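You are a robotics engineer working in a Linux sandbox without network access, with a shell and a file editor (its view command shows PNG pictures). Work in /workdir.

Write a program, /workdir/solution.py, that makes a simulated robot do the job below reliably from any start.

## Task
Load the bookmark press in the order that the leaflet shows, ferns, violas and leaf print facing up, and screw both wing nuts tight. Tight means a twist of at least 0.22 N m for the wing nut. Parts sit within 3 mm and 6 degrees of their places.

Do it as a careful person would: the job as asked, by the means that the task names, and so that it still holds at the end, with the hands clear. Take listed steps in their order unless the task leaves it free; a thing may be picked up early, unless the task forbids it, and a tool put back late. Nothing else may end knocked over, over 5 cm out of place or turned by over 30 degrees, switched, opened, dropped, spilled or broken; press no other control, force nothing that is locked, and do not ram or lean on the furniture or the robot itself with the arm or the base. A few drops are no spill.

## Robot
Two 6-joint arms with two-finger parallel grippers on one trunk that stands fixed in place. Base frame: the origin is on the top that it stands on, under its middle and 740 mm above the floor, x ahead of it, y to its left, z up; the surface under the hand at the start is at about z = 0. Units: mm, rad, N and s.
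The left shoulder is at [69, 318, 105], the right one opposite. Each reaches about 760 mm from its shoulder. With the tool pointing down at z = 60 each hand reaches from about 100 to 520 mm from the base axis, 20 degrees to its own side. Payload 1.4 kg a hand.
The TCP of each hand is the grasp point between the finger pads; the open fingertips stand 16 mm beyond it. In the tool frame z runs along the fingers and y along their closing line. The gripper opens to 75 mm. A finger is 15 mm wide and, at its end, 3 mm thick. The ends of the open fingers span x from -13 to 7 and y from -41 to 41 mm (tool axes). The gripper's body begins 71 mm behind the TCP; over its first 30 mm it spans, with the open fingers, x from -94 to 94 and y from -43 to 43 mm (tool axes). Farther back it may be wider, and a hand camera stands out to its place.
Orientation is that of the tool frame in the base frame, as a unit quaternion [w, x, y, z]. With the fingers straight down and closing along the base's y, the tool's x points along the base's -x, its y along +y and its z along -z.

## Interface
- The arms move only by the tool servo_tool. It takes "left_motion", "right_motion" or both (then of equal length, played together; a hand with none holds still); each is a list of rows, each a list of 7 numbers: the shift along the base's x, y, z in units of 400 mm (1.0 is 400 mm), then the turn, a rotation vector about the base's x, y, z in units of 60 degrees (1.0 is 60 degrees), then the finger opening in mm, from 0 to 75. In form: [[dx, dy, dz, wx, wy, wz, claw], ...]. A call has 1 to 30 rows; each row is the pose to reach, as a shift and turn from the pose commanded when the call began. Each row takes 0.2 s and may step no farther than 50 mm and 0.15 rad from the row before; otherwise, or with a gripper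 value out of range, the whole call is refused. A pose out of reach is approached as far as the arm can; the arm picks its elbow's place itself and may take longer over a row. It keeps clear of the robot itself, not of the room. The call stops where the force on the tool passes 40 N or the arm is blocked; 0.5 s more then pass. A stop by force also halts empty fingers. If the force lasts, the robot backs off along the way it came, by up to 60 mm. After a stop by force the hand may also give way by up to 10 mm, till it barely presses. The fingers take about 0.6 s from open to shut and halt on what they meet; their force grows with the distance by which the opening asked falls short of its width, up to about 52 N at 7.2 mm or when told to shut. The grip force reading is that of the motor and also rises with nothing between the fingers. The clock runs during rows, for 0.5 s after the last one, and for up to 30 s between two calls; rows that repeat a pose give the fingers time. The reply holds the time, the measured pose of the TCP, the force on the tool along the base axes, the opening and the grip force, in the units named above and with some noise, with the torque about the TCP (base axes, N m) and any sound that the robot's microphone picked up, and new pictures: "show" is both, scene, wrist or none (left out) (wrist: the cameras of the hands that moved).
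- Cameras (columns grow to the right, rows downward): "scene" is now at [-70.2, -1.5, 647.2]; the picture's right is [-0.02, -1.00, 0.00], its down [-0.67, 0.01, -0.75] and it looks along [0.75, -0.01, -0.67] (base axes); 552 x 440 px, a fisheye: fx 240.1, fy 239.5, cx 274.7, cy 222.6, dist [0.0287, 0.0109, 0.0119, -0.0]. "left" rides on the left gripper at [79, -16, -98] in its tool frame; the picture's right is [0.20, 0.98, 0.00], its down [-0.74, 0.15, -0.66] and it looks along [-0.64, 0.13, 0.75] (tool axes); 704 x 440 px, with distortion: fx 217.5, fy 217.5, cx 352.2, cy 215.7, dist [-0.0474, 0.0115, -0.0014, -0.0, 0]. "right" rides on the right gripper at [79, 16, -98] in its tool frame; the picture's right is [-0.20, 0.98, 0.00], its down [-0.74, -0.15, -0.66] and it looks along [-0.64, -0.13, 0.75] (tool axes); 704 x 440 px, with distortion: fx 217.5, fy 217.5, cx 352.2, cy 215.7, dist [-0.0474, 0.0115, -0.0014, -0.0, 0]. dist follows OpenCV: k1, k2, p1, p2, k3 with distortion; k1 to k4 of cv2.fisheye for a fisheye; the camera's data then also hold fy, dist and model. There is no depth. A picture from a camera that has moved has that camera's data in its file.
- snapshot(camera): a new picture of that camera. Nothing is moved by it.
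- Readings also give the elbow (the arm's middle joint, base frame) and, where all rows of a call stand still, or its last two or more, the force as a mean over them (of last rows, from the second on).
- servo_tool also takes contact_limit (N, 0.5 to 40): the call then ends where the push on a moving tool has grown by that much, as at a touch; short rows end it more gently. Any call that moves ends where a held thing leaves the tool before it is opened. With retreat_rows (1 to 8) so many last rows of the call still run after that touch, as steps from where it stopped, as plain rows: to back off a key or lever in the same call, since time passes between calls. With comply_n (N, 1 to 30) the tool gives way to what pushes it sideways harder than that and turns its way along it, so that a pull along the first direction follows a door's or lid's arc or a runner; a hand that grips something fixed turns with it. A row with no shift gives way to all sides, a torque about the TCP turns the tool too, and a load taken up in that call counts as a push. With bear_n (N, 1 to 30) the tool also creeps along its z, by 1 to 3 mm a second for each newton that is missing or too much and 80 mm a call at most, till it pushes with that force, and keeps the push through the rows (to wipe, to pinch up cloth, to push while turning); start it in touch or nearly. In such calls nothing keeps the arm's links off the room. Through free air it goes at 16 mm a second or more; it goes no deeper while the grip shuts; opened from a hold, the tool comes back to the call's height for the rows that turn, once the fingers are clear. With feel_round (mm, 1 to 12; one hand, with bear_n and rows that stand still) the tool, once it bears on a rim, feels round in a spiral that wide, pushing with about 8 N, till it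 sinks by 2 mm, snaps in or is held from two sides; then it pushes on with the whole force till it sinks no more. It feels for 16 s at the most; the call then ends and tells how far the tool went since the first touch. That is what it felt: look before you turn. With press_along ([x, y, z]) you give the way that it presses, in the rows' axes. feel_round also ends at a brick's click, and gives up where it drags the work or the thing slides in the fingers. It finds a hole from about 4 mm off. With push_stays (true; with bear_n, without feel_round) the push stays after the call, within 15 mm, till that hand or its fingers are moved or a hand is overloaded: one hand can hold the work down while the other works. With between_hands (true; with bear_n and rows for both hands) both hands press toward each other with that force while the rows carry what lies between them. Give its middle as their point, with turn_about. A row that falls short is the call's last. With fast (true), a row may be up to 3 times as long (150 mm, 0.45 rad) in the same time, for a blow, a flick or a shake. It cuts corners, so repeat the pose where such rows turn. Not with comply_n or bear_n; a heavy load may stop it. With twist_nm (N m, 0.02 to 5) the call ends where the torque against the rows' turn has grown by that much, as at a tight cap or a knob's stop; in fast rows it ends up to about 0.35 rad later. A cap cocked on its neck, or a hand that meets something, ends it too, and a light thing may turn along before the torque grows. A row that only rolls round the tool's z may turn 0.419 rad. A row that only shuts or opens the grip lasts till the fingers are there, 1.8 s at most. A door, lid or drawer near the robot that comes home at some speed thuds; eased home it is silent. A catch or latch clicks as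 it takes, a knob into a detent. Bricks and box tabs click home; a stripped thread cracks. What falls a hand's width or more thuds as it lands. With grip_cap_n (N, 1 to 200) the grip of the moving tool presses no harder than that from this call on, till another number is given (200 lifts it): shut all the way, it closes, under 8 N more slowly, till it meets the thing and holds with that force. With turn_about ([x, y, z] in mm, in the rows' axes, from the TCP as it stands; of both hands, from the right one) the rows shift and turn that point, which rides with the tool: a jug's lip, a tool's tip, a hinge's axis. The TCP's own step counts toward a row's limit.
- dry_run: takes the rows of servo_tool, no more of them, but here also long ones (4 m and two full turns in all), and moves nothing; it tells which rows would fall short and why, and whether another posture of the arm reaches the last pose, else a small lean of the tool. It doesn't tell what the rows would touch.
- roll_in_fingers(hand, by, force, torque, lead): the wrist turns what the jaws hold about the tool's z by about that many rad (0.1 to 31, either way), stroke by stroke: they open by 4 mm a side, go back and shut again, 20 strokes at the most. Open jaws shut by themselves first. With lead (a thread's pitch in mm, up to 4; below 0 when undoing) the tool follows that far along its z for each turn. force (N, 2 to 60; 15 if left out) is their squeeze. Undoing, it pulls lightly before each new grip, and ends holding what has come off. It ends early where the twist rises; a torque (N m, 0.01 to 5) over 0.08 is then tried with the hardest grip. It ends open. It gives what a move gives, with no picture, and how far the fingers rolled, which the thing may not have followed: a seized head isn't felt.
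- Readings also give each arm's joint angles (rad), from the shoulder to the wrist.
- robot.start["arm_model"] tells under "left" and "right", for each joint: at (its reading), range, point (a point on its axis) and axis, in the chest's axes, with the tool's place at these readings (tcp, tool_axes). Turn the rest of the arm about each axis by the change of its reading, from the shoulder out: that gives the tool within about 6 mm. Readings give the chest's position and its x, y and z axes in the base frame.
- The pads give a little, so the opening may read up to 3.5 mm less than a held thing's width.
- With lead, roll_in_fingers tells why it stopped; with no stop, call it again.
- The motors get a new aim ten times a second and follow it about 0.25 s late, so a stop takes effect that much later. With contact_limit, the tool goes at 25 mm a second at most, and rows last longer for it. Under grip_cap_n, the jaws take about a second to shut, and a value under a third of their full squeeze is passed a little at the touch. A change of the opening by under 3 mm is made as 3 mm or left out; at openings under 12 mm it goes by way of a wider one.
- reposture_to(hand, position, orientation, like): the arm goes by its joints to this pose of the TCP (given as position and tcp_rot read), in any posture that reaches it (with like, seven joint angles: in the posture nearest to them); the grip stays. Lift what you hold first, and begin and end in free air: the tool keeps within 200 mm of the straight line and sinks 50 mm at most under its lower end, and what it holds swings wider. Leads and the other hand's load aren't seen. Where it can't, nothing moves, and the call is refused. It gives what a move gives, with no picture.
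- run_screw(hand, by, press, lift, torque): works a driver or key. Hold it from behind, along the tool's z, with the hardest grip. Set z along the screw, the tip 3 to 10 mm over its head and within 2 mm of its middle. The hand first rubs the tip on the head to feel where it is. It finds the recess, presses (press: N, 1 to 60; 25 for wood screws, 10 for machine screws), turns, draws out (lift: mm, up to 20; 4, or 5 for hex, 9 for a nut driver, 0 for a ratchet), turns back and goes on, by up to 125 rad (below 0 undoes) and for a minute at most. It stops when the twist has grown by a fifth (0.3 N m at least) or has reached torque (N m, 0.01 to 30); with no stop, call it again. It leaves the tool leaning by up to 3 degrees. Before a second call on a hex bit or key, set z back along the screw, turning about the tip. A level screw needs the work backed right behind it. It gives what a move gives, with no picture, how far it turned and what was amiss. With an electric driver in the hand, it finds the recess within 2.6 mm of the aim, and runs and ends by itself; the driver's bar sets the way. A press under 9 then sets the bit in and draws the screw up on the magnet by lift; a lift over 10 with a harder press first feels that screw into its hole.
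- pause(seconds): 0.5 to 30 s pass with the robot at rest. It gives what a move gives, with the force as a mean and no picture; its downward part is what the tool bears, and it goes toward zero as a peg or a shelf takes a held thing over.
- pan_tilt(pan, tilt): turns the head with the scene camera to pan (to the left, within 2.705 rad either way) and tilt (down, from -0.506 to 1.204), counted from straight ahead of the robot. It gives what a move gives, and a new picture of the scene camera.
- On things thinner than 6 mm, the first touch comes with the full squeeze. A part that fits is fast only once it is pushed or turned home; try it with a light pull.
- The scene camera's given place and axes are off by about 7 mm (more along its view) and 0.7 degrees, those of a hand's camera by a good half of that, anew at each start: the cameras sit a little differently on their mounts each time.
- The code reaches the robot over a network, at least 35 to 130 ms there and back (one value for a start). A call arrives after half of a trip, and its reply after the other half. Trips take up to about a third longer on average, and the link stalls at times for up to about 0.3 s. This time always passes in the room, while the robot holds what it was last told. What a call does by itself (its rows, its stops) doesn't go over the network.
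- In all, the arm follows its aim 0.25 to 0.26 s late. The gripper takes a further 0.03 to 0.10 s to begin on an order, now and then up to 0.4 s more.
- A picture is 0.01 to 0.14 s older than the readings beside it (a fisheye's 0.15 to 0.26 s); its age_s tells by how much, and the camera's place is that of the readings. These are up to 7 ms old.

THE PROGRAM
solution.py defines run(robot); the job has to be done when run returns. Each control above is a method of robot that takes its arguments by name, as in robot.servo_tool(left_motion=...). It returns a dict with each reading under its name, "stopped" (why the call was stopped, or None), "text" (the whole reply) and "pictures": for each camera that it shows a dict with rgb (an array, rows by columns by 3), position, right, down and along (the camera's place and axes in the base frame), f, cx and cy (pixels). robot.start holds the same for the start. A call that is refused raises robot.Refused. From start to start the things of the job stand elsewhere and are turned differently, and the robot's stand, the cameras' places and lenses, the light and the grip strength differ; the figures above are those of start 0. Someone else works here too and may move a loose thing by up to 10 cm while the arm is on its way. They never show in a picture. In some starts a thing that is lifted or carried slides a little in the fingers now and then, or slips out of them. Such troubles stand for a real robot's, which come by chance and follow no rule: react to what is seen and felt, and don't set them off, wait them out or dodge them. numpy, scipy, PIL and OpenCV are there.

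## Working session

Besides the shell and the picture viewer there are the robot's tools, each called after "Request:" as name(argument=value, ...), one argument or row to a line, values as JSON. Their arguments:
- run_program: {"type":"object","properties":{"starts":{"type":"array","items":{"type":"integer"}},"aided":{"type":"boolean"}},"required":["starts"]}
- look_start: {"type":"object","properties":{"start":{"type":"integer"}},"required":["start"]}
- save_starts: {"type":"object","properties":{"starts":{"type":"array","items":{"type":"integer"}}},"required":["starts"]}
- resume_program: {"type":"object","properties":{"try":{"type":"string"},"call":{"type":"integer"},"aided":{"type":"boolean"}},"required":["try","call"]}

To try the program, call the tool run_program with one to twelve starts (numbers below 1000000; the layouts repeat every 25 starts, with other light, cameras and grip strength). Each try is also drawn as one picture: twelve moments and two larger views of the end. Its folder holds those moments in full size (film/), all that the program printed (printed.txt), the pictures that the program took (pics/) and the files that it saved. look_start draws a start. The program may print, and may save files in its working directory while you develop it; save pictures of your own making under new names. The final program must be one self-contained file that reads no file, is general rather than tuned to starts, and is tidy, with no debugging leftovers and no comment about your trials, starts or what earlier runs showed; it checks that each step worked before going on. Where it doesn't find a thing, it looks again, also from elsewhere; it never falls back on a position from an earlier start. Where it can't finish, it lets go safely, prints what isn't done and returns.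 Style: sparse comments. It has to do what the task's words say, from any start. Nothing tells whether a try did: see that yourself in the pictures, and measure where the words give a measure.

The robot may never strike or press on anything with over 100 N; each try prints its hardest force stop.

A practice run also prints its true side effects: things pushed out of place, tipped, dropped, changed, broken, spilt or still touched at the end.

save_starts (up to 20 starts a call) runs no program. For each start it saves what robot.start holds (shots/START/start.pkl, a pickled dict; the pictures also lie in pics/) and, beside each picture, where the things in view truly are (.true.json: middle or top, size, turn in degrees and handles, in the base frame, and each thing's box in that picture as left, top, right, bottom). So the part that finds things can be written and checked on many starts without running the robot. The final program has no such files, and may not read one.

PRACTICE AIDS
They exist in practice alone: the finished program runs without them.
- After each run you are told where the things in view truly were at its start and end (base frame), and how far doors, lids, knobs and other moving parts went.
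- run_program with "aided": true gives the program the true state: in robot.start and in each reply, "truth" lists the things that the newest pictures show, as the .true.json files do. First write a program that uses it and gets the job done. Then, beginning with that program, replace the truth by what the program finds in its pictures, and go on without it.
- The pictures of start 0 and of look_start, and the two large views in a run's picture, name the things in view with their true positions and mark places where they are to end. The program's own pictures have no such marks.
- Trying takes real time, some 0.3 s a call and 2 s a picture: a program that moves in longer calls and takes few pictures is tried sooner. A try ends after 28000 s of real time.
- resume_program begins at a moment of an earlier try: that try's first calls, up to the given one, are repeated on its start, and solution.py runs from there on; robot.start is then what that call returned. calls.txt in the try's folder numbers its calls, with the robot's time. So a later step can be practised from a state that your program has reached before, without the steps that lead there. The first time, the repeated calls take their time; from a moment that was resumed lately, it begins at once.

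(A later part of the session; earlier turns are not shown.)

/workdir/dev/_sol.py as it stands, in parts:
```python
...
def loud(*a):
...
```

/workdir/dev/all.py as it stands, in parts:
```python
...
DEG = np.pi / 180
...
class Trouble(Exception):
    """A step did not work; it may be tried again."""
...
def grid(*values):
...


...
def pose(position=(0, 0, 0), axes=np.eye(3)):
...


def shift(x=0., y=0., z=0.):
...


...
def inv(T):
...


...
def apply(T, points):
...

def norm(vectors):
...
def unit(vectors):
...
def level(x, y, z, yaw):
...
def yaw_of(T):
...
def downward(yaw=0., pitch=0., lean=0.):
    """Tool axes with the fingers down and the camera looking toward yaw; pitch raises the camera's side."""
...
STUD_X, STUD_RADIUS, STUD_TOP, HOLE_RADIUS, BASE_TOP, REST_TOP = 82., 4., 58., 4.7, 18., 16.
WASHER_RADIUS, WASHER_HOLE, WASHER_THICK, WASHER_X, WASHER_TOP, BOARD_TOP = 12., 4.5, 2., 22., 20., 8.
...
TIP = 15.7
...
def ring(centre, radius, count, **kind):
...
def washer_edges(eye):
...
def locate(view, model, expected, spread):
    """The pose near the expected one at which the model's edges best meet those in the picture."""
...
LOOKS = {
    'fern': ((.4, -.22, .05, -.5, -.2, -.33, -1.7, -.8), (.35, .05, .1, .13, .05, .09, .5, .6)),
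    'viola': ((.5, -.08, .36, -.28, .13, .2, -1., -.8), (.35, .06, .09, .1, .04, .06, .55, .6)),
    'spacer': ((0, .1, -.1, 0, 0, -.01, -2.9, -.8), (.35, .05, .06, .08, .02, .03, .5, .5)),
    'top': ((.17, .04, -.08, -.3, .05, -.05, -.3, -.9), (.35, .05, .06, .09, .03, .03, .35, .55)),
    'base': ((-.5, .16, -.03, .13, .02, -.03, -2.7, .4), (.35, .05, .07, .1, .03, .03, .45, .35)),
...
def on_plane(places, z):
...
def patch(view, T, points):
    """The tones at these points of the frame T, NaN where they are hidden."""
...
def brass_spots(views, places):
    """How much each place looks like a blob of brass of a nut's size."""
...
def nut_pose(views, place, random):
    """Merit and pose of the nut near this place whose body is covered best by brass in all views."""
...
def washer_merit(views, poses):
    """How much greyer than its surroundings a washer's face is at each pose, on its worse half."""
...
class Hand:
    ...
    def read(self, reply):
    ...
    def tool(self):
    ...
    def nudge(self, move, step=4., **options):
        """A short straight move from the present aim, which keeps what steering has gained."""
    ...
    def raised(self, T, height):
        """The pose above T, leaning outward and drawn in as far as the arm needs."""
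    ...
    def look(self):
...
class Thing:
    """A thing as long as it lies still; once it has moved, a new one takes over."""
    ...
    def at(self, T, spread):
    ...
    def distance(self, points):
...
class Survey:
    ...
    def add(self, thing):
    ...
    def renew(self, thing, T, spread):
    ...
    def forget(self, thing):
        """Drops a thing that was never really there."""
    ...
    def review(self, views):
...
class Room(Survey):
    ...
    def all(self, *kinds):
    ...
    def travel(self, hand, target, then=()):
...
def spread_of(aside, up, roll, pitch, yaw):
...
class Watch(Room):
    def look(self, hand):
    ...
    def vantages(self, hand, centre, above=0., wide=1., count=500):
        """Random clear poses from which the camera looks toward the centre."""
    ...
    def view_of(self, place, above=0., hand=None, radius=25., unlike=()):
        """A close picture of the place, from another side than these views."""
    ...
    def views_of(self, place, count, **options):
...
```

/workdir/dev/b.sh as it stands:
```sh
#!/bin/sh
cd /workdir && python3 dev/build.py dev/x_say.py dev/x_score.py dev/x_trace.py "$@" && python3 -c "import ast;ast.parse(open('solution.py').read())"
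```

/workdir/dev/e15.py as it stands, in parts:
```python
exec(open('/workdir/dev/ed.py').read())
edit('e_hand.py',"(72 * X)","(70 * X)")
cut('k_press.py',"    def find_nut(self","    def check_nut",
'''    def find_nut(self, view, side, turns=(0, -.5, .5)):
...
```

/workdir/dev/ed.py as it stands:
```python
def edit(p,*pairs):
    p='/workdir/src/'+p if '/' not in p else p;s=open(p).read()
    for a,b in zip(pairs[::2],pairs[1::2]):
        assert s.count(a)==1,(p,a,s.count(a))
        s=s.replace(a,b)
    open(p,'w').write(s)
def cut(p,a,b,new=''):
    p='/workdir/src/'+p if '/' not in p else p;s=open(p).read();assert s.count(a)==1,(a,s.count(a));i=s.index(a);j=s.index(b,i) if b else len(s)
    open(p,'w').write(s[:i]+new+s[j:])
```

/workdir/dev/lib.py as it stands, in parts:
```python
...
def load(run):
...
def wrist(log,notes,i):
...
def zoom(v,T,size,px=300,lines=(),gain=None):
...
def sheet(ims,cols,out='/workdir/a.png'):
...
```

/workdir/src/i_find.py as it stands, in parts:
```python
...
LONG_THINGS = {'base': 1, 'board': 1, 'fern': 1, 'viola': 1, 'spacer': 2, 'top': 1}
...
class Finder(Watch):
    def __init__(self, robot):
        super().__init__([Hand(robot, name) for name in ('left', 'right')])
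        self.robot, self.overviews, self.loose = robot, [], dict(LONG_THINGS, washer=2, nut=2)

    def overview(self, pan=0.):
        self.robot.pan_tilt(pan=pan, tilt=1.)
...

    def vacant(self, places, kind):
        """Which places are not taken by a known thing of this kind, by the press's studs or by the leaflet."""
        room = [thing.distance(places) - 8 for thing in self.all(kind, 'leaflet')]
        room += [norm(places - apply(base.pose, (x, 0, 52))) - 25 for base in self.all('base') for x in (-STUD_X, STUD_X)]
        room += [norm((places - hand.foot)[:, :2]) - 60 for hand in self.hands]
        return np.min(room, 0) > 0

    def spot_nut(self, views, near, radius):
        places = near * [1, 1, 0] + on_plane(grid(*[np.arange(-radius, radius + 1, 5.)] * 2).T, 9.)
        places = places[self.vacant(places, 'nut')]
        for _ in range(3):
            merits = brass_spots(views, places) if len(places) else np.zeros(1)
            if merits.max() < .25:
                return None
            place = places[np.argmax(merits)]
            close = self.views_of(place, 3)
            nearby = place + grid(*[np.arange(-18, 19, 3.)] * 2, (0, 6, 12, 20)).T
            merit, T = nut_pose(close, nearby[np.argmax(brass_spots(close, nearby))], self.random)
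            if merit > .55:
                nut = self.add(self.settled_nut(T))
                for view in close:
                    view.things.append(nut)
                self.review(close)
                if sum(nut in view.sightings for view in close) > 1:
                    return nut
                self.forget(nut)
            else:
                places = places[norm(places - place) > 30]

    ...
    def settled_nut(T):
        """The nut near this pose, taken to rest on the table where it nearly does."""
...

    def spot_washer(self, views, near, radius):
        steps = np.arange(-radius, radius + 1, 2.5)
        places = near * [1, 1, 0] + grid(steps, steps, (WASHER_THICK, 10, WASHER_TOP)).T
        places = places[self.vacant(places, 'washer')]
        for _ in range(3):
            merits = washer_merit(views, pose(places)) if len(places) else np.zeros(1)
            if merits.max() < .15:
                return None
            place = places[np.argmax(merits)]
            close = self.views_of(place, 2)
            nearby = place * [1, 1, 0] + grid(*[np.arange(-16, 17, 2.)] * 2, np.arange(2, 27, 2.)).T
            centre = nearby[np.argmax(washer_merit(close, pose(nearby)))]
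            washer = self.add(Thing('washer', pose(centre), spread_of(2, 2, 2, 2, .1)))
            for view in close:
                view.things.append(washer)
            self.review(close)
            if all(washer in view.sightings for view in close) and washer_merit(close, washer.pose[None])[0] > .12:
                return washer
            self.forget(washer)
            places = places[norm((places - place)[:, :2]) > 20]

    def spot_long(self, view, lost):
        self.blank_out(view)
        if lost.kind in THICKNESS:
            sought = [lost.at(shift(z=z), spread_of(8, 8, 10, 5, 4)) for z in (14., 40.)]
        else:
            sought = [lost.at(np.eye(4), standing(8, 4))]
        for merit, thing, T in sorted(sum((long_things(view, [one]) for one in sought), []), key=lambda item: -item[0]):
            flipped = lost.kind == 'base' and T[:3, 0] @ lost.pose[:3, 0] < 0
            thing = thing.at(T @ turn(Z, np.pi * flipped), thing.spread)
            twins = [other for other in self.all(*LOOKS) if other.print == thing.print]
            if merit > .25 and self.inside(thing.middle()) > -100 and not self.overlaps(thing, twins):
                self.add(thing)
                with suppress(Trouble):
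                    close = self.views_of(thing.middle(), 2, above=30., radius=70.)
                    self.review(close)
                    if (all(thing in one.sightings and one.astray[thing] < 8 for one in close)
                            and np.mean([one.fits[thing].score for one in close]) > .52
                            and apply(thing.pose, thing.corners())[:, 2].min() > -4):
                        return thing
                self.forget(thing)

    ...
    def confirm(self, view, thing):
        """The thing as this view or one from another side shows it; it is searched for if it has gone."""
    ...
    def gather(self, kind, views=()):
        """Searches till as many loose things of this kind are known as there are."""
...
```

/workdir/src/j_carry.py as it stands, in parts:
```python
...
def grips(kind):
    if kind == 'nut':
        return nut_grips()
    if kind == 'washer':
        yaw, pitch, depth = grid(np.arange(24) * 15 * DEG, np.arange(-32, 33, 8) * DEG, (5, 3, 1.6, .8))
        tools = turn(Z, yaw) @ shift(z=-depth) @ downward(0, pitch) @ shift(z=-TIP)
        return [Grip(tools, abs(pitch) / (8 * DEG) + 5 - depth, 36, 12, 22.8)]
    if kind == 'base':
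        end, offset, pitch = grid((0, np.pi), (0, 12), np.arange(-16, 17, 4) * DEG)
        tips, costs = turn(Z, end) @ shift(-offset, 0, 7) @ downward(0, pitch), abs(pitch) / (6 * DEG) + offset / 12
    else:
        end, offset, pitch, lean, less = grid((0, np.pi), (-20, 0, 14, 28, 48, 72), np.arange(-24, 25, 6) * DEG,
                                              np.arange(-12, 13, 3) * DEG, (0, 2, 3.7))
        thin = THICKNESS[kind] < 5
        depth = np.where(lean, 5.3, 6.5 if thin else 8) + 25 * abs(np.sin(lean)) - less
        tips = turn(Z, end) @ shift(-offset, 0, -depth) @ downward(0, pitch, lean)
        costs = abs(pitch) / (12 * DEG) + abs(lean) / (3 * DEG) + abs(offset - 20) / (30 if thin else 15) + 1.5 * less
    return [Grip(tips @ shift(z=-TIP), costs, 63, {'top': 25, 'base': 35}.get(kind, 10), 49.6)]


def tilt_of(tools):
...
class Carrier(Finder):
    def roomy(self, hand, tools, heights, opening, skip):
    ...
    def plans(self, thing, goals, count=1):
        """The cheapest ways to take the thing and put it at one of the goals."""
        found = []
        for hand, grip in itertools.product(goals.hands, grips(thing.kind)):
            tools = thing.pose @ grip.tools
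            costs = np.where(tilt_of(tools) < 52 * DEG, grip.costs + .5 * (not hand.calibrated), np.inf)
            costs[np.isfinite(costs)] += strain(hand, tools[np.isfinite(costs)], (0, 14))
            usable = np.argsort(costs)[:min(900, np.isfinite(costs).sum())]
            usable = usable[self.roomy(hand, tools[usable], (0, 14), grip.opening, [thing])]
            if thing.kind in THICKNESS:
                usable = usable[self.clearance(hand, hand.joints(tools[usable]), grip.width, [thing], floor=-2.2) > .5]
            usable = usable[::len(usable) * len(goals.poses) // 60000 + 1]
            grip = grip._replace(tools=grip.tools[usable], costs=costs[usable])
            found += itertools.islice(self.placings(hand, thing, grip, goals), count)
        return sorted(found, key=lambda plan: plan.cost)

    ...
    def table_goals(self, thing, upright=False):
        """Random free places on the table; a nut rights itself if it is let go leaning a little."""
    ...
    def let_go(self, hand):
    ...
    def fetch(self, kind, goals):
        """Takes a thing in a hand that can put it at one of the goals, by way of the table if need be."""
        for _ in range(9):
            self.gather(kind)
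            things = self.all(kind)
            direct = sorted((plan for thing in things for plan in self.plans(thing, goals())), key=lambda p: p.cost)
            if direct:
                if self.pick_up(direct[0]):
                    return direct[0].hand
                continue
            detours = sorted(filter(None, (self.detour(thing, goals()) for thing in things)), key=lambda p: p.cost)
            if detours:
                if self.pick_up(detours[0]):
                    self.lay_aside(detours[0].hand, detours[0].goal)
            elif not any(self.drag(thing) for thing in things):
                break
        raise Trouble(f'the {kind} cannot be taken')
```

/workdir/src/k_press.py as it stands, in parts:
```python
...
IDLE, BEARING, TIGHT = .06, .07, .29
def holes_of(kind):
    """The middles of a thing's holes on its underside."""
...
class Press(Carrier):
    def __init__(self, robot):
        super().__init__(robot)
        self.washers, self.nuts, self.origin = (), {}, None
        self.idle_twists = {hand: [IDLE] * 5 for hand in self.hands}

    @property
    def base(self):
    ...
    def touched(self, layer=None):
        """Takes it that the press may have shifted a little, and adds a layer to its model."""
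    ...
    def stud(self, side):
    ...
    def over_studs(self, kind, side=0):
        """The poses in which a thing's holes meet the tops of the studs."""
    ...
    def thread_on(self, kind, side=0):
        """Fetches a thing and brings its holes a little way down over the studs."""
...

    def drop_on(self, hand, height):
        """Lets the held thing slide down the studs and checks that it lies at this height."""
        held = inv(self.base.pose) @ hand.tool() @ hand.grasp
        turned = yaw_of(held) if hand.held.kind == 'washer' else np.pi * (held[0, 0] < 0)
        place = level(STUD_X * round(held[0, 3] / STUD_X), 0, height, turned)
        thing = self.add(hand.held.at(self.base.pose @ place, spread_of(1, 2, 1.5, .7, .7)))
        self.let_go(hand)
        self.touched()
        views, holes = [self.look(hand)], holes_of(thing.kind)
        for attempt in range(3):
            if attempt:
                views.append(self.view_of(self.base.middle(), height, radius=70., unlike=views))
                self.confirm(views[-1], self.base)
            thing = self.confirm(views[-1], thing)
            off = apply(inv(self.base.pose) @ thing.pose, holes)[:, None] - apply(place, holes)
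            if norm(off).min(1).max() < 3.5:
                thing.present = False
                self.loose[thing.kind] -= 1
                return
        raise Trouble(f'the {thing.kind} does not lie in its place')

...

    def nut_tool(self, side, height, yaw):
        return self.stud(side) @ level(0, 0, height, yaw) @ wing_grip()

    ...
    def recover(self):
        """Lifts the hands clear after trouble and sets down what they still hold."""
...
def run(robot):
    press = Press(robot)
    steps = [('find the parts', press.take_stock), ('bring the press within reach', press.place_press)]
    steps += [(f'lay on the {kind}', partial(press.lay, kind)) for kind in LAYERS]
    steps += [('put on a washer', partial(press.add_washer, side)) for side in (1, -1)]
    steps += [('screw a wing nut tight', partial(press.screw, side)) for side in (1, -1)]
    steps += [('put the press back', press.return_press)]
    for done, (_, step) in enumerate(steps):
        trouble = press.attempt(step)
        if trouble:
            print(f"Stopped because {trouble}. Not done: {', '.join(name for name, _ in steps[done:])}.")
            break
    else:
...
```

View /workdir/a.png

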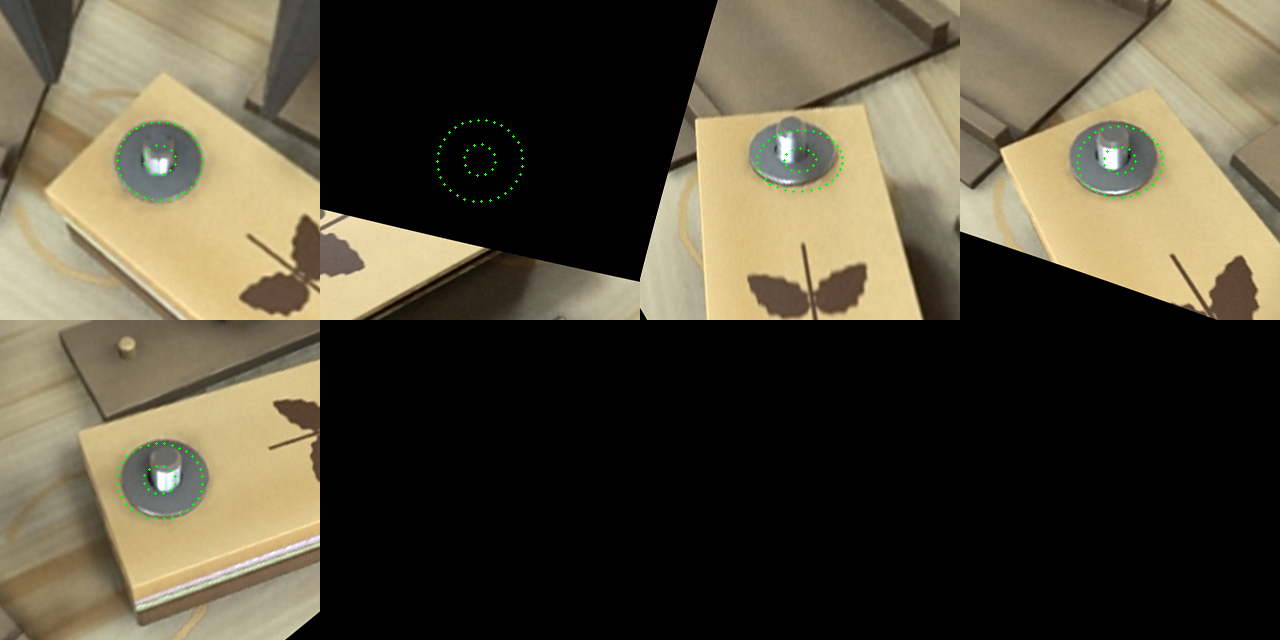

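```bash
cd /workdir && cat > /tmp/e3.py <<'E'
exec(open('/workdir/dev/ed.py').read())
edit('k_press.py',
"""        self.washers, self.nuts, self.origin = (), {}, None
        self.idle_twists = {hand: [IDLE] * 5 for hand in self.hands}
""","""        self.origin, self.idle_twists = None, {hand: [IDLE] * 5 for hand in self.hands}
""")
edit('i_find.py',
"""dict(LONG_THINGS, washer=2, nut=2)
""","""dict(LONG_THINGS, washer=2, nut=2)
        self.washers, self.nuts = (), {}
""",
"""        places = places[self.vacant(places, 'nut')]
""","""        places = places[self.vacant(places, 'nut', views[-2:])]
""",
"""            merit, T = nut_pose(close, nearby[np.argmax(brass_spots(close, nearby))], self.random)
            if merit > .55:
""","""            best = np.argmax(brass_spots(close, nearby) * self.vacant(nearby, 'nut'))
            merit, T = nut_pose(close, nearby[best], self.random)
            if merit > .55 and self.vacant(apply(T, [5 * Z]), 'nut'):
""")
cut('i_find.py',"    def vacant(","    def spot_nut",'''    def vacant(self, places, kind, views=()):
        """Which places are clear of the leaflet, the robot and known things of this kind, also as the views see them."""
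        known = [thing.middle() for thing in self.all(kind)]
        known += [apply(base.pose, (side * STUD_X, 0, 50)) for base in self.all('base')
                  for side in (self.nuts if kind == 'nut' else self.washers)]
        room = [thing.distance(places) - 8 for thing in self.all('leaflet')]
        room += [norm((places - hand.foot)[:, :2]) - 60 for hand in self.hands]
        for middle in known:
            room.append(norm(places - middle) - 16)
            room += [norm(np.cross(places - middle, unit(places - view.camera[:3, 3]))) - 12 for view in views]
        return np.min(room, 0) > 0

''')
cut('i_find.py',"    def spot_washer(","    def spot_long",'''    def ground(self, place):
        """Height of the highest known surface under the place."""
        heights = np.arange(0, place[2] + 2, .25)
        solid = [thing.distance(place * [1, 1, 0] + np.outer(heights, Z)) < .1 for thing in self.all(*LOOKS, 'rest')]
        return np.max(heights[np.any(solid, 0)], initial=0)

    def spot_washer(self, views, near, radius):
        steps = np.arange(-radius, radius + 1, 2.5)
        places = near * [1, 1, 0] + grid(steps, steps, (WASHER_THICK, 10, WASHER_TOP, 48)).T
        places = places[self.vacant(places, 'washer', views[-2:])]
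        for _ in range(3):
            merits = washer_merit(views, pose(places)) if len(places) else np.zeros(1)
            if merits.max() < .15:
                return None
            place = places[np.argmax(merits)]
            close = self.views_of(place, 3)
            ray = (place - views[-1].camera[:3, 3]) / (place - views[-1].camera[:3, 3])[2]
            line = place + np.outer(np.arange(2, 51, 2) - place[2], ray)
            nearby = (line[:, None] + on_plane(grid(*[np.arange(-14, 15, 2.)] * 2).T, 0)).reshape(-1, 3)
            centre = nearby[np.argmax(washer_merit(close, pose(nearby)) * self.vacant(nearby, 'washer'))]
            washer = self.fitted(Thing('washer', pose(centre), spread_of(2, 2, 12, 12, .1)), close)
            if washer and washer_merit(close, washer.pose[None]) > .12 and self.vacant(washer.middle(), 'washer'):
                flat = shift(*washer.pose[:2, 3], self.ground(washer.middle()) + WASHER_THICK)
                if washer.pose[2, 2] > .98 and washer.pose[2, 3] < flat[2, 3] + 2:
                    return self.renew(washer, flat, spread_of(1, .1, .2, .2, .1))
                return washer
            if washer:
                self.forget(washer)
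            places = places[cdist(places, line).min(1) > 20]

''')
edit('i_find.py',
"""                nut = self.add(self.settled_nut(T))
                for view in close:
                    view.things.append(nut)
                self.review(close)
                if sum(nut in view.sightings for view in close) > 1:
                    return nut
                self.forget(nut)
""","""                nut = self.fitted(self.settled_nut(T), close)
                if nut:
                    return nut
""",
"""    def spot_nut(""","""    def fitted(self, thing, views):
        \"\"\"The thing fitted to these views, or None unless two of them show it.\"\"\"
        for view in views:
            view.things.append(thing)
        self.add(thing)
        self.review(views)
        return thing if sum(thing in view.sightings for view in views) > 1 else self.forget(thing)

    def spot_nut(""")
edit('j_carry.py',
"(5, 3, 1.6, .8))","(5, 3.5, 2.6))",
"""            usable = usable[self.roomy(hand, tools[usable], (0, 14), grip.opening, [thing])]
""","""            usable = usable[self.roomy(hand, tools[usable], (graze, 14), grip.opening, [thing])]
""",
"""        found = []
        for hand, grip in itertools.product(goals.hands""","""        found, graze = [], 3.6 * (thing.kind == 'washer')
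        for hand, grip in itertools.product(goals.hands""")
cut('k_press.py',"    def drop_on(","    def nut_tool",'''    def in_place(self, thing, side):
        """Tells whether the thing lies on the stack with its holes around the studs; then it is no longer loose."""
        holes = apply(inv(self.stud(side)) @ thing.pose, holes_of(thing.kind))
        if cdist(holes, on_plane(holes_of(thing.kind)[:, :2], self.base.top)).min(1).max() > 3.5:
            return False
        thing.present = False
        self.loose[thing.kind] -= 1
        return True

    def drop_on(self, hand, side):
        """Lets the held thing slide down the studs and checks how it lies."""
        held, holes = inv(self.base.pose) @ hand.tool() @ hand.grasp, holes_of(hand.held.kind)
        if not side:
            low = np.vstack([grid((-6, 6), (-25, 25), (TIP,)).T, apply(hand.grasp, holes)])
            hand.nudge((self.base.top + 2.5 - apply(inv(self.base.pose) @ hand.tool(), low)[:, 2].min()) * Z, 6.)
        place = level(0, 0, self.base.top - holes[0, 2], yaw_of(held) if side else np.pi * (held[0, 0] < 0))
        thing = self.add(hand.held.at(self.stud(side) @ place, spread_of(1, 2, 1.5, .7, .7)))
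        self.let_go(hand)
        self.touched()
        views = [self.look(hand)]
        for attempt in range(3):
            if attempt:
                views.append(self.view_of(thing.middle(), self.base.top, radius=70., unlike=views))
                self.confirm(views[-1], self.base)
            thing = self.confirm(views[-1], thing)
            if self.in_place(thing, side):
                return
        raise Trouble(f'the {thing.kind} does not lie in its place')

    def lay(self, kind, side=0):
        """Lays a plate on both studs or a washer on one, unless it has already slipped into its place."""
        self.gather(kind)
        if not any(self.in_place(thing, side) for thing in self.all(kind)):
            self.drop_on(self.thread_on(kind, side), side)
        if side:
            self.washers += (side,)
        self.touched(None if side else kind)

''')
edit('k_press.py',"partial(press.add_washer, side)","partial(press.lay, 'washer', side)")
edit('j_carry.py',"""        raise Trouble(f'the {kind} cannot be taken')""","""        for thing in self.all(kind):
            thing.present = False
        raise Trouble(f'the {kind} cannot be taken')""")
E
python3 /tmp/e3.py && cat > dev/x_drop.py <<'E'

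def run(robot):
    P = Press(robot); P.attempt(P.take_stock); rng = np.random.default_rng(int(robot.start['pictures']['scene']['rgb'].sum()))
    goals = lambda: P.table_goals(P.all('washer')[0])
    other = P.all('washer')[1]; other.kind = 'spare'; P.loose['washer'] = 1
    v = P.vacant
    P.vacant = lambda pl, k, vs=(): v(pl, k, vs) & v(pl, 'spare', vs)
    for k in range(6):
        def step():
            hand = P.fetch('washer', lambda: P.over_studs('washer', 1))
            loud('HAVE', hand.gap)
            board = P.all('board')[0].pose
            place = [apply(board, (rng.choice((-50, 50)), rng.uniform(-12, 12), 50)), P.table_goals(hand.held).poses[0, :3, 3] + 60 * Z, apply(board, (-22 + rng.uniform(-7, 7), rng.uniform(-9, 9), 60))][k % 3]
            T, q = P.vantages(hand, place); T = T[np.argmin(tilt_of(T))]
            P.travel(hand, hand.raised(pose(place, downward(yaw_of(T) + np.pi)[:3, :3]), 12))
            hand.grip(45, may_stop=True); P.recover()
            P.gather('washer'); w = P.all('washer')[0]
            loud('FOUND', w.pose[:3, 3], np.arccos(w.pose[2, 2]) / DEG, [(t['centre'], t['tilt']) for t in REC.truth if 'washer' in t['name'] and norm(t['centre'] - w.pose[:3, 3]) < 25])
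        if P.attempt(step, 4): break
E
grep -n "^def run\|_run = run" dev/*.py | head; dev/b.sh dev/x_drop.py
```

```text
dev/_sol.py:2165:def run(robot):
dev/_sol.py:2283:_run = run
dev/_sol.py:2284:def run(robot):
dev/all.py:2329:def run(robot):
dev/e1.py:1:def run(robot):
dev/e10.py:5:def run(robot):
dev/e11.py:11:def run(robot):
dev/e12.py:2:def run(robot):
dev/e13.py:2:def run(robot):
dev/e14.py:2:def run(robot):
```

Request:
run_program(
  starts=[120,104,122,107],
  aided=true,
)

```text
start 120: the program crashed; ended at 187 s after 84 calls; force stops 0; side effects: none; picture: runs/046_start120/film.png
truly, at the start (base frame, mm): bookmark press base middle [345.0, 225.0, 29.0], turned -143.0 degrees; fern blotter middle [532.0, 395.0, 18.0], turned -27.0 degrees; corrugated spacer middle [251.0, 69.0, 18.0], turned -57.0 degrees; viola blotter middle [495.0, 324.0, 18.0], turned -27.0 degrees; corrugated spacer middle [569.0, 466.0, 18.0], turned -27.0 degrees; press top board middle [166.0, 80.0, 22.0], turned -62.0 degrees; wide washer middle [411.0, 166.0, 19.0], turned -136.0 degrees; wide washer middle [379.0, 135.0, 19.0], turned -136.0 degrees; wing nut middle [400.0, 56.0, 9.0], turned 159.0 degrees; wing nut middle [231.0, 239.0, 9.0], turned -103.0 degrees; wing nut board middle [395.0, 151.0, 10.0], turned -136.0 degrees; blotter rest middle [532.0, 395.0, 8.0], turned -117.0 degrees; press board rest middle [218.0, 47.0, 8.0], turned -147.0 degrees; yard pilea middle [199.0, -475.0, 98.0], turned 153.0 degrees; leaflet middle [640.0, 36.0, 133.0], turned -134.0 degrees
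truly, at the end (base frame, mm): bookmark press base middle [345.0, 225.0, 29.0], turned -143.0 degrees; fern blotter middle [532.0, 395.0, 18.0], turned -27.0 degrees; corrugated spacer middle [251.0, 69.0, 18.0], turned -57.0 degrees; viola blotter middle [495.0, 324.0, 18.0], turned -27.0 degrees; corrugated spacer middle [569.0, 466.0, 18.0], turned -27.0 degrees; press top board middle [166.0, 80.0, 22.0], turned -62.0 degrees; wide washer middle [411.0, 166.0, 19.0], turned -136.0 degrees; wide washer middle [434.0, 180.0, 9.0], turned -16.0 degrees; wing nut middle [400.0, 56.0, 9.0], turned 159.0 degrees; wing nut middle [231.0, 239.0, 9.0], turned -103.0 degrees; wing nut board middle [395.0, 151.0, 10.0], turned -136.0 degrees; leaflet middle [640.0, 36.0, 133.0], turned -134.0 degrees; blotter rest middle [532.0, 395.0, 8.0], turned -117.0 degrees; press board rest middle [218.0, 47.0, 8.0], turned -147.0 degrees; yard pilea middle [199.0, -475.0, 98.0], turned 153.0 degrees
#42 search spacer
#73 HAVE 22.40
#76 search washer
cpu 46 MB 479
Traceback (most recent call last):
  File "solution.py", line 2497, in run
    try: _run(rec)
         ~~~~^^^^^
  File "solution.py", line 2474, in run
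    if P.attempt(step, 4): break
       ~~~~~~~~~^^^^^^^^^
  File "solution.py", line 2335, in attempt
    return step()
  File "solution.py", line 2472, in step
    P.gather('washer'); w = P.all('washer')[0]
    ~~~~~~~~^^^^^^^^^^
  File "solution.py", line 1638, in gather
    self.search(gone[0] if gone else unplaced(kind), [thing.middle() for thing in anchors], views)
    ~~~~~~~~~~~^^^^^^^^^^^^^^^^^^^^^^^^^^^^^^^^^^^^^^^^^^^^^^^^^^^^^^^^^^^^^^^^^^^^^^^^^^^^^^^^^^^
  File "solution.py", line 2403, in g
    r = f(s, *a, **k)
  File "solution.py", line 1596, in search
    found = self.spot(lost, [self.view_of(seen[-1], 50., radius=90.)], seen[-1], 160)
  File "solution.py", line 1577, in spot
    return (self.spot_nut if lost.kind == 'nut' else self.spot_washer)(views, near, radius)
           ~~~~~~~~~~~~~~~~~~~~~~~~~~~~~~~~~~~~~~~~~~~~~~~~~~~~~~~~~~~^^^^^^^^^^^^^^^^^^^^^
  File "solution.py", line 1544, in spot_washer
    if washer and washer_merit(close, washer.pose[None]) > .12 and self.vacant(washer.middle(), 'washer'):
                                                                   ~~~~~~~~~~~^^^^^^^^^^^^^^^^^^^^^^^^^^^
  File "solution.py", line 2462, in <lambda>
    P.vacant = lambda pl, k, vs=(): v(pl, k, vs) & v(pl, 'spare', vs)
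                                    ~^^^^^^^^^^^
  File "solution.py", line 1476, in vacant
    room += [norm((places - hand.foot)[:, :2]) - 60 for hand in self.hands]
                  ~~~~~~~~~~~~~~~~~~~~^^^^^^^
IndexError: too many indices for array: array is 1-dimensional, but 2 were indexed

start 104: the program crashed; ended at 146 s after 71 calls; force stops 0; side effects: none; picture: runs/046_start104/film.png
truly, at the start (base frame, mm): bookmark press base middle [285.0, -94.0, 29.0], turned -93.0 degrees; fern blotter middle [232.0, 179.0, 18.0], turned -14.0 degrees; corrugated spacer middle [298.0, -289.0, 18.0], turned 9.0 degrees; viola blotter middle [212.0, 102.0, 18.0], turned -14.0 degrees; corrugated spacer middle [251.0, 257.0, 18.0], turned -14.0 degrees; press top board middle [238.0, -367.0, 20.0], turned -12.0 degrees; wide washer middle [388.0, -35.0, 19.0], turned -86.0 degrees; wide washer middle [391.0, -79.0, 19.0], turned -86.0 degrees; wing nut middle [190.0, -140.0, 9.0], turned 164.0 degrees; wing nut middle [433.0, -44.0, 9.0], turned 36.0 degrees; press board rest middle [304.0, -329.0, 8.0], turned -81.0 degrees; blotter rest middle [232.0, 179.0, 8.0], turned -104.0 degrees; wing nut board middle [389.0, -57.0, 10.0], turned -86.0 degrees; leaflet middle [615.0, -107.0, 133.0], turned -81.0 degrees; yard pothos middle [687.0, 505.0, 87.0], turned -95.0 degrees
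truly, at the end (base frame, mm): bookmark press base middle [285.0, -94.0, 29.0], turned -93.0 degrees; fern blotter middle [232.0, 179.0, 18.0], turned -14.0 degrees; corrugated spacer middle [298.0, -289.0, 18.0], turned 9.0 degrees; viola blotter middle [212.0, 102.0, 18.0], turned -14.0 degrees; corrugated spacer middle [251.0, 257.0, 18.0], turned -14.0 degrees; press top board middle [238.0, -367.0, 20.0], turned -12.0 degrees; wide washer middle [388.0, -35.0, 19.0], turned -86.0 degrees; wide washer middle [380.0, -8.0, 9.0], turned -85.0 degrees; wing nut middle [190.0, -140.0, 9.0], turned 164.0 degrees; wing nut middle [433.0, -44.0, 9.0], turned 36.0 degrees; wing nut board middle [389.0, -57.0, 10.0], turned -86.0 degrees; blotter rest middle [232.0, 179.0, 8.0], turned -104.0 degrees; leaflet middle [615.0, -107.0, 133.0], turned -81.0 degrees; press board rest middle [304.0, -329.0, 8.0], turned -81.0 degrees; yard pothos middle [687.0, 505.0, 87.0], turned -95.0 degrees
#60 HAVE 22.40
#63 search washer
cpu 36 MB 457
Traceback (most recent call last):
  File "solution.py", line 2497, in run
    try: _run(rec)
         ~~~~^^^^^
  File "solution.py", line 2474, in run
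    if P.attempt(step, 4): break
       ~~~~~~~~~^^^^^^^^^
  File "solution.py", line 2335, in attempt
    return step()
  File "solution.py", line 2472, in step
    P.gather('washer'); w = P.all('washer')[0]
    ~~~~~~~~^^^^^^^^^^
  File "solution.py", line 1638, in gather
    self.search(gone[0] if gone else unplaced(kind), [thing.middle() for thing in anchors], views)
    ~~~~~~~~~~~^^^^^^^^^^^^^^^^^^^^^^^^^^^^^^^^^^^^^^^^^^^^^^^^^^^^^^^^^^^^^^^^^^^^^^^^^^^^^^^^^^^
  File "solution.py", line 2403, in g
    r = f(s, *a, **k)
  File "solution.py", line 1596, in search
    found = self.spot(lost, [self.view_of(seen[-1], 50., radius=90.)], seen[-1], 160)
  File "solution.py", line 1577, in spot
    return (self.spot_nut if lost.kind == 'nut' else self.spot_washer)(views, near, radius)
           ~~~~~~~~~~~~~~~~~~~~~~~~~~~~~~~~~~~~~~~~~~~~~~~~~~~~~~~~~~~^^^^^^^^^^^^^^^^^^^^^
  File "solution.py", line 1544, in spot_washer
    if washer and washer_merit(close, washer.pose[None]) > .12 and self.vacant(washer.middle(), 'washer'):
                                                                   ~~~~~~~~~~~^^^^^^^^^^^^^^^^^^^^^^^^^^^
  File "solution.py", line 2462, in <lambda>
    P.vacant = lambda pl, k, vs=(): v(pl, k, vs) & v(pl, 'spare', vs)
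                                    ~^^^^^^^^^^^
  File "solution.py", line 1476, in vacant
    room += [norm((places - hand.foot)[:, :2]) - 60 for hand in self.hands]
                  ~~~~~~~~~~~~~~~~~~~~^^^^^^^
IndexError: too many indices for array: array is 1-dimensional, but 2 were indexed

start 122: the program crashed; ended at 175 s after 83 calls; force stops 0; side effects: none; picture: runs/046_start122/film.png
truly, at the start (base frame, mm): bookmark press base middle [170.0, -30.0, 29.0], turned 176.0 degrees; fern blotter middle [304.0, 294.0, 18.0], turned -20.0 degrees; corrugated spacer middle [304.0, -173.0, 18.0], turned 6.0 degrees; viola blotter middle [277.0, 218.0, 18.0], turned -20.0 degrees; corrugated spacer middle [332.0, 369.0, 18.0], turned -20.0 degrees; press top board middle [375.0, -294.0, 20.0], turned -58.0 degrees; wing nut middle [399.0, 88.0, 8.0], turned -1.0 degrees; wing nut middle [445.0, 7.0, 9.0], turned 131.0 degrees; blotter rest middle [304.0, 294.0, 8.0], turned -110.0 degrees; press board rest middle [309.0, -212.0, 8.0], turned -84.0 degrees; wing nut board middle [346.0, -7.0, 10.0], turned -95.0 degrees; leaflet middle [598.0, -34.0, 133.0], turned -91.0 degrees; yard pothos middle [687.0, 605.0, 87.0], turned -95.0 degrees; yard pilea middle [677.0, -595.0, 98.0], turned -162.0 degrees
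truly, at the end (base frame, mm): bookmark press base middle [170.0, -30.0, 29.0], turned 176.0 degrees; fern blotter middle [304.0, 294.0, 18.0], turned -20.0 degrees; corrugated spacer middle [304.0, -173.0, 18.0], turned 6.0 degrees; viola blotter middle [277.0, 218.0, 18.0], turned -20.0 degrees; corrugated spacer middle [332.0, 369.0, 18.0], turned -20.0 degrees; press top board middle [375.0, -294.0, 20.0], turned -58.0 degrees; wide washer middle [348.0, 15.0, 19.0], turned -95.0 degrees; wide washer middle [338.0, -57.0, 9.0], turned -152.0 degrees; wing nut middle [399.0, 88.0, 8.0], turned -1.0 degrees; wing nut middle [445.0, 7.0, 9.0], turned 131.0 degrees; wing nut board middle [346.0, -7.0, 10.0], turned -95.0 degrees; blotter rest middle [304.0, 294.0, 8.0], turned -110.0 degrees; leaflet middle [598.0, -34.0, 133.0], turned -91.0 degrees; press board rest middle [309.0, -212.0, 8.0], turned -84.0 degrees; yard pothos middle [687.0, 605.0, 87.0], turned -95.0 degrees
#71 HAVE 22.60
#74 search washer
cpu 33 MB 489
Traceback (most recent call last):
  File "solution.py", line 2497, in run
    try: _run(rec)
         ~~~~^^^^^
  File "solution.py", line 2474, in run
    if P.attempt(step, 4): break
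       ~~~~~~~~~^^^^^^^^^
  File "solution.py", line 2335, in attempt
    return step()
  File "solution.py", line 2472, in step
    P.gather('washer'); w = P.all('washer')[0]
    ~~~~~~~~^^^^^^^^^^
  File "solution.py", line 1638, in gather
    self.search(gone[0] if gone else unplaced(kind), [thing.middle() for thing in anchors], views)
    ~~~~~~~~~~~^^^^^^^^^^^^^^^^^^^^^^^^^^^^^^^^^^^^^^^^^^^^^^^^^^^^^^^^^^^^^^^^^^^^^^^^^^^^^^^^^^^
  File "solution.py", line 2403, in g
    r = f(s, *a, **k)
  File "solution.py", line 1596, in search
    found = self.spot(lost, [self.view_of(seen[-1], 50., radius=90.)], seen[-1], 160)
  File "solution.py", line 1577, in spot
    return (self.spot_nut if lost.kind == 'nut' else self.spot_washer)(views, near, radius)
           ~~~~~~~~~~~~~~~~~~~~~~~~~~~~~~~~~~~~~~~~~~~~~~~~~~~~~~~~~~~^^^^^^^^^^^^^^^^^^^^^
  File "solution.py", line 1544, in spot_washer
    if washer and washer_merit(close, washer.pose[None]) > .12 and self.vacant(washer.middle(), 'washer'):
                                                                   ~~~~~~~~~~~^^^^^^^^^^^^^^^^^^^^^^^^^^^
  File "solution.py", line 2462, in <lambda>
    P.vacant = lambda pl, k, vs=(): v(pl, k, vs) & v(pl, 'spare', vs)
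                                    ~^^^^^^^^^^^
  File "solution.py", line 1476, in vacant
    room += [norm((places - hand.foot)[:, :2]) - 60 for hand in self.hands]
                  ~~~~~~~~~~~~~~~~~~~~^^^^^^^
IndexError: too many indices for array: array is 1-dimensional, but 2 were indexed

start 107: the program crashed; ended at 147 s after 70 calls; force stops 0; side effects: none; picture: runs/046_start107/film.png
truly, at the start (base frame, mm): bookmark press base middle [281.0, 272.0, 29.0], turned -44.0 degrees; fern blotter middle [530.0, 446.0, 18.0], turned -25.0 degrees; corrugated spacer middle [255.0, 103.0, 18.0], turned -46.0 degrees; viola blotter middle [496.0, 374.0, 18.0], turned -25.0 degrees; corrugated spacer middle [564.0, 519.0, 18.0], turned -25.0 degrees; press top board middle [178.0, -59.0, 6.0], turned 139.0 degrees; wide washer middle [415.0, 182.0, 19.0], turned -143.0 degrees; wide washer middle [380.0, 155.0, 19.0], turned -143.0 degrees; wing nut middle [478.0, 168.0, 9.0], turned -85.0 degrees; wing nut middle [231.0, 228.0, 9.0], turned 85.0 degrees; wing nut board middle [398.0, 168.0, 10.0], turned -143.0 degrees; blotter rest middle [530.0, 446.0, 8.0], turned -115.0 degrees; press board rest middle [226.0, 75.0, 8.0], turned -136.0 degrees; leaflet middle [587.0, 45.0, 133.0], turned -131.0 degrees; yard pilea middle [199.0, -475.0, 98.0], turned 153.0 degrees
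truly, at the end (base frame, mm): bookmark press base middle [281.0, 272.0, 29.0], turned -44.0 degrees; fern blotter middle [530.0, 446.0, 18.0], turned -25.0 degrees; corrugated spacer middle [255.0, 103.0, 18.0], turned -46.0 degrees; viola blotter middle [496.0, 374.0, 18.0], turned -25.0 degrees; corrugated spacer middle [564.0, 519.0, 18.0], turned -25.0 degrees; press top board middle [178.0, -59.0, 6.0], turned 139.0 degrees; wide washer middle [415.0, 182.0, 19.0], turned -143.0 degrees; wide washer middle [434.0, 199.0, 9.0], turned -84.0 degrees; wing nut middle [478.0, 168.0, 9.0], turned -85.0 degrees; wing nut middle [231.0, 228.0, 9.0], turned 85.0 degrees; wing nut board middle [398.0, 168.0, 10.0], turned -143.0 degrees; leaflet middle [587.0, 45.0, 133.0], turned -131.0 degrees; yard pilea middle [199.0, -475.0, 98.0], turned 153.0 degrees; press board rest middle [226.0, 75.0, 8.0], turned -136.0 degrees; blotter rest middle [530.0, 446.0, 8.0], turned -115.0 degrees
#59 HAVE 21.80
#62 search washer
cpu 36 MB 452
Traceback (most recent call last):
  File "solution.py", line 2497, in run
    try: _run(rec)
         ~~~~^^^^^
  File "solution.py", line 2474, in run
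    if P.attempt(step, 4): break
       ~~~~~~~~~^^^^^^^^^
  File "solution.py", line 2335, in attempt
    return step()
  File "solution.py", line 2472, in step
    P.gather('washer'); w = P.all('washer')[0]
    ~~~~~~~~^^^^^^^^^^
  File "solution.py", line 1638, in gather
    self.search(gone[0] if gone else unplaced(kind), [thing.middle() for thing in anchors], views)
    ~~~~~~~~~~~^^^^^^^^^^^^^^^^^^^^^^^^^^^^^^^^^^^^^^^^^^^^^^^^^^^^^^^^^^^^^^^^^^^^^^^^^^^^^^^^^^^
  File "solution.py", line 2403, in g
    r = f(s, *a, **k)
  File "solution.py", line 1596, in search
    found = self.spot(lost, [self.view_of(seen[-1], 50., radius=90.)], seen[-1], 160)
  File "solution.py", line 1577, in spot
    return (self.spot_nut if lost.kind == 'nut' else self.spot_washer)(views, near, radius)
           ~~~~~~~~~~~~~~~~~~~~~~~~~~~~~~~~~~~~~~~~~~~~~~~~~~~~~~~~~~~^^^^^^^^^^^^^^^^^^^^^
  File "solution.py", line 1544, in spot_washer
    if washer and washer_merit(close, washer.pose[None]) > .12 and self.vacant(washer.middle(), 'washer'):
                                                                   ~~~~~~~~~~~^^^^^^^^^^^^^^^^^^^^^^^^^^^
  File "solution.py", line 2462, in <lambda>
    P.vacant = lambda pl, k, vs=(): v(pl, k, vs) & v(pl, 'spare', vs)
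                                    ~^^^^^^^^^^^
  File "solution.py", line 1476, in vacant
    room += [norm((places - hand.foot)[:, :2]) - 60 for hand in self.hands]
                  ~~~~~~~~~~~~~~~~~~~~^^^^^^^
IndexError: too many indices for array: array is 1-dimensional, but 2 were indexed
```

```bash
cd /workdir && python3 - <<'E'
exec(open('/workdir/dev/ed.py').read())
edit('i_find.py',"norm((places - hand.foot)[:, :2]) - 60","norm((places - hand.foot)[..., :2]) - 60","self.vacant(apply(T, [5 * Z]), 'nut')","self.vacant(apply(T, 5 * Z), 'nut')")
E
dev/b.sh dev/x_drop.py; rm -rf runs/046*
```

```text
(no output)
```

Request:
run_program(
  starts=[120,104,122],
  aided=true,
)

```text
start 120: the program did not end by itself; ended at 2624 s after 1118 calls; force stops 0; side effects: none; picture: runs/047_start120/film.png
truly, at the start (base frame, mm): bookmark press base middle [345.0, 225.0, 29.0], turned -143.0 degrees; fern blotter middle [532.0, 395.0, 18.0], turned -27.0 degrees; corrugated spacer middle [251.0, 69.0, 18.0], turned -57.0 degrees; viola blotter middle [495.0, 324.0, 18.0], turned -27.0 degrees; corrugated spacer middle [569.0, 466.0, 18.0], turned -27.0 degrees; press top board middle [166.0, 80.0, 22.0], turned -62.0 degrees; wide washer middle [411.0, 166.0, 19.0], turned -136.0 degrees; wide washer middle [379.0, 135.0, 19.0], turned -136.0 degrees; wing nut middle [400.0, 56.0, 9.0], turned 159.0 degrees; wing nut middle [231.0, 239.0, 9.0], turned -103.0 degrees; wing nut board middle [395.0, 151.0, 10.0], turned -136.0 degrees; blotter rest middle [532.0, 395.0, 8.0], turned -117.0 degrees; press board rest middle [218.0, 47.0, 8.0], turned -147.0 degrees; yard pilea middle [199.0, -475.0, 98.0], turned 153.0 degrees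; leaflet middle [640.0, 36.0, 133.0], turned -134.0 degrees
truly, at the end (base frame, mm): bookmark press base middle [345.0, 225.0, 29.0], turned -143.0 degrees; fern blotter middle [532.0, 395.0, 18.0], turned -27.0 degrees; corrugated spacer middle [251.0, 69.0, 18.0], turned -57.0 degrees; viola blotter middle [495.0, 324.0, 18.0], turned -27.0 degrees; corrugated spacer middle [569.0, 466.0, 18.0], turned -27.0 degrees; press top board middle [166.0, 80.0, 22.0], turned -62.0 degrees; wide washer middle [411.0, 166.0, 19.0], turned -136.0 degrees; wide washer middle [434.0, 179.0, 9.0], turned 166.0 degrees; wing nut middle [400.0, 56.0, 9.0], turned 159.0 degrees; wing nut middle [231.0, 239.0, 9.0], turned -103.0 degrees; blotter rest middle [532.0, 395.0, 8.0], turned -117.0 degrees; wing nut board middle [395.0, 151.0, 10.0], turned -136.0 degrees; leaflet middle [640.0, 36.0, 133.0], turned -134.0 degrees; press board rest middle [218.0, 47.0, 8.0], turned -147.0 degrees; yard pilea middle [199.0, -475.0, 98.0], turned 153.0 degrees
#44 search spacer
#58 search top
#87 HAVE 22.40
#90 search washer
#373 TROUBLE a washer cannot be found search/gather/step/attempt/run
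#373 search washer
#608 TROUBLE a washer cannot be found search/gather/fetch/step/attempt
#608 search washer
#862 TROUBLE a washer cannot be found search/gather/fetch/step/attempt
#862 search washer
#1118 TROUBLE a washer cannot be found search/gather/fetch/step/attempt

start 104: the program ran to its end; ended at 2777 s after 1122 calls; force stops 0; side effects: none; picture: runs/047_start104/film.png
truly, at the start (base frame, mm): bookmark press base middle [285.0, -94.0, 29.0], turned -93.0 degrees; fern blotter middle [232.0, 179.0, 18.0], turned -14.0 degrees; corrugated spacer middle [298.0, -289.0, 18.0], turned 9.0 degrees; viola blotter middle [212.0, 102.0, 18.0], turned -14.0 degrees; corrugated spacer middle [251.0, 257.0, 18.0], turned -14.0 degrees; press top board middle [238.0, -367.0, 20.0], turned -12.0 degrees; wide washer middle [388.0, -35.0, 19.0], turned -86.0 degrees; wide washer middle [391.0, -79.0, 19.0], turned -86.0 degrees; wing nut middle [190.0, -140.0, 9.0], turned 164.0 degrees; wing nut middle [433.0, -44.0, 9.0], turned 36.0 degrees; press board rest middle [304.0, -329.0, 8.0], turned -81.0 degrees; blotter rest middle [232.0, 179.0, 8.0], turned -104.0 degrees; wing nut board middle [389.0, -57.0, 10.0], turned -86.0 degrees; leaflet middle [615.0, -107.0, 133.0], turned -81.0 degrees; yard pothos middle [687.0, 505.0, 87.0], turned -95.0 degrees
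truly, at the end (base frame, mm): bookmark press base middle [285.0, -94.0, 29.0], turned -93.0 degrees; fern blotter middle [232.0, 179.0, 18.0], turned -14.0 degrees; corrugated spacer middle [298.0, -289.0, 18.0], turned 9.0 degrees; viola blotter middle [212.0, 102.0, 18.0], turned -14.0 degrees; corrugated spacer middle [251.0, 257.0, 18.0], turned -14.0 degrees; press top board middle [238.0, -367.0, 20.0], turned -12.0 degrees; wide washer middle [388.0, -35.0, 19.0], turned -86.0 degrees; wide washer middle [381.0, -10.0, 9.0], turned -64.0 degrees; wing nut middle [190.0, -140.0, 9.0], turned 164.0 degrees; wing nut middle [433.0, -44.0, 9.0], turned 36.0 degrees; wing nut board middle [389.0, -57.0, 10.0], turned -86.0 degrees; leaflet middle [615.0, -107.0, 133.0], turned -81.0 degrees; blotter rest middle [232.0, 179.0, 8.0], turned -104.0 degrees; press board rest middle [304.0, -329.0, 8.0], turned -81.0 degrees; yard pothos middle [687.0, 505.0, 87.0], turned -95.0 degrees
#63 HAVE 22.40
#66 search washer
#346 TROUBLE a washer cannot be found search/gather/step/attempt/run
#346 search washer
#609 TROUBLE a washer cannot be found search/gather/fetch/step/attempt
#609 search washer
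#867 TROUBLE a washer cannot be found search/gather/fetch/step/attempt
#867 search washer
#1122 TROUBLE a washer cannot be found search/gather/fetch/step/attempt
cpu 822 MB 1645

start 122: the program ran to its end; ended at 2800 s after 1108 calls; force stops 0; side effects: none; picture: runs/047_start122/film.png
truly, at the start (base frame, mm): bookmark press base middle [170.0, -30.0, 29.0], turned 176.0 degrees; fern blotter middle [304.0, 294.0, 18.0], turned -20.0 degrees; corrugated spacer middle [304.0, -173.0, 18.0], turned 6.0 degrees; viola blotter middle [277.0, 218.0, 18.0], turned -20.0 degrees; corrugated spacer middle [332.0, 369.0, 18.0], turned -20.0 degrees; press top board middle [375.0, -294.0, 20.0], turned -58.0 degrees; wing nut middle [399.0, 88.0, 8.0], turned -1.0 degrees; wing nut middle [445.0, 7.0, 9.0], turned 131.0 degrees; blotter rest middle [304.0, 294.0, 8.0], turned -110.0 degrees; press board rest middle [309.0, -212.0, 8.0], turned -84.0 degrees; wing nut board middle [346.0, -7.0, 10.0], turned -95.0 degrees; leaflet middle [598.0, -34.0, 133.0], turned -91.0 degrees; yard pothos middle [687.0, 605.0, 87.0], turned -95.0 degrees; yard pilea middle [677.0, -595.0, 98.0], turned -162.0 degrees
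truly, at the end (base frame, mm): bookmark press base middle [170.0, -30.0, 29.0], turned 176.0 degrees; fern blotter middle [304.0, 294.0, 18.0], turned -20.0 degrees; corrugated spacer middle [304.0, -173.0, 18.0], turned 6.0 degrees; viola blotter middle [277.0, 218.0, 18.0], turned -20.0 degrees; corrugated spacer middle [332.0, 369.0, 18.0], turned -20.0 degrees; press top board middle [375.0, -294.0, 20.0], turned -58.0 degrees; wide washer middle [348.0, 15.0, 19.0], turned -95.0 degrees; wide washer middle [338.0, -57.0, 9.0], turned -150.0 degrees; wing nut middle [399.0, 88.0, 8.0], turned -1.0 degrees; wing nut middle [445.0, 7.0, 9.0], turned 131.0 degrees; blotter rest middle [304.0, 294.0, 8.0], turned -110.0 degrees; leaflet middle [598.0, -34.0, 133.0], turned -91.0 degrees; press board rest middle [309.0, -212.0, 8.0], turned -84.0 degrees; wing nut board middle [346.0, -7.0, 10.0], turned -95.0 degrees
#71 HAVE 22.60
#74 search washer
#335 TROUBLE a washer cannot be found search/gather/step/attempt/run
#335 search washer
#592 TROUBLE a washer cannot be found search/gather/fetch/step/attempt
#592 search washer
#838 TROUBLE a washer cannot be found search/gather/fetch/step/attempt
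#838 search washer
#1108 TROUBLE a washer cannot be found search/gather/fetch/step/attempt
cpu 856 MB 1555
```

```bash
cd /workdir/dev && cat > q5.py <<'E'
from lib import *
ims=[]
for run,c0 in (('047_start104',66),('047_start122',74)):
    log,notes=load(run)
    B=[t[1] for t in notes['things'] if t[0]=='board'][-1]
    vs=[wrist(log,notes,v[0]) for v in notes['views'] if c0<v[0]<c0+30]
    tr=[t for t in vs[0].truth if 'washer' in t['name'] and t['centre'][2]<15][0];tb=[t for t in vs[0].truth if 'nut board' in t['name']][0]
    P=np.array(tr['centre'])+np.r_[B[:2,3]-tb['centre'][:2],1]
    print(run,P,[ (t[1][:3,3].round()) for t in notes['things'] if t[0]=='washer'][2:7])
    for v in vs[:6]:
        f=locate(v,washer_edges,pose(P),spread_of(2,.5,1,1,.1))
        print(v.call,'%.2f %.2f'%(f.score,washer_merit([v],f.pose[None])[0]),f.pose[:3,3],patch(v,f.pose,ring(0*Z,8.5,10)[:,:3]).mean(0),patch(v,f.pose,ring(0*Z,16,10)[:,:3]).mean(0))
        ims.append(zoom(v,f.pose,110,220,[washer_edges(0)[:,:3]]))
    del log
sheet(ims,6)
E
python3 q5.py
```

```text
Traceback (most recent call last):
  File "/workdir/dev/q5.py", line 4, in <module>
    log,notes=load(run)
              ~~~~^^^^^
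  File "/workdir/dev/lib.py", line 8, in load
    return pickle.loads(b''.join(open(f,'rb').read() for f in fs))
           ~~~~~~~~~~~~^^^^^^^^^^^^^^^^^^^^^^^^^^^^^^^^^^^^^^^^^^^
_pickle.UnpicklingError: odd number of items for DICT
```

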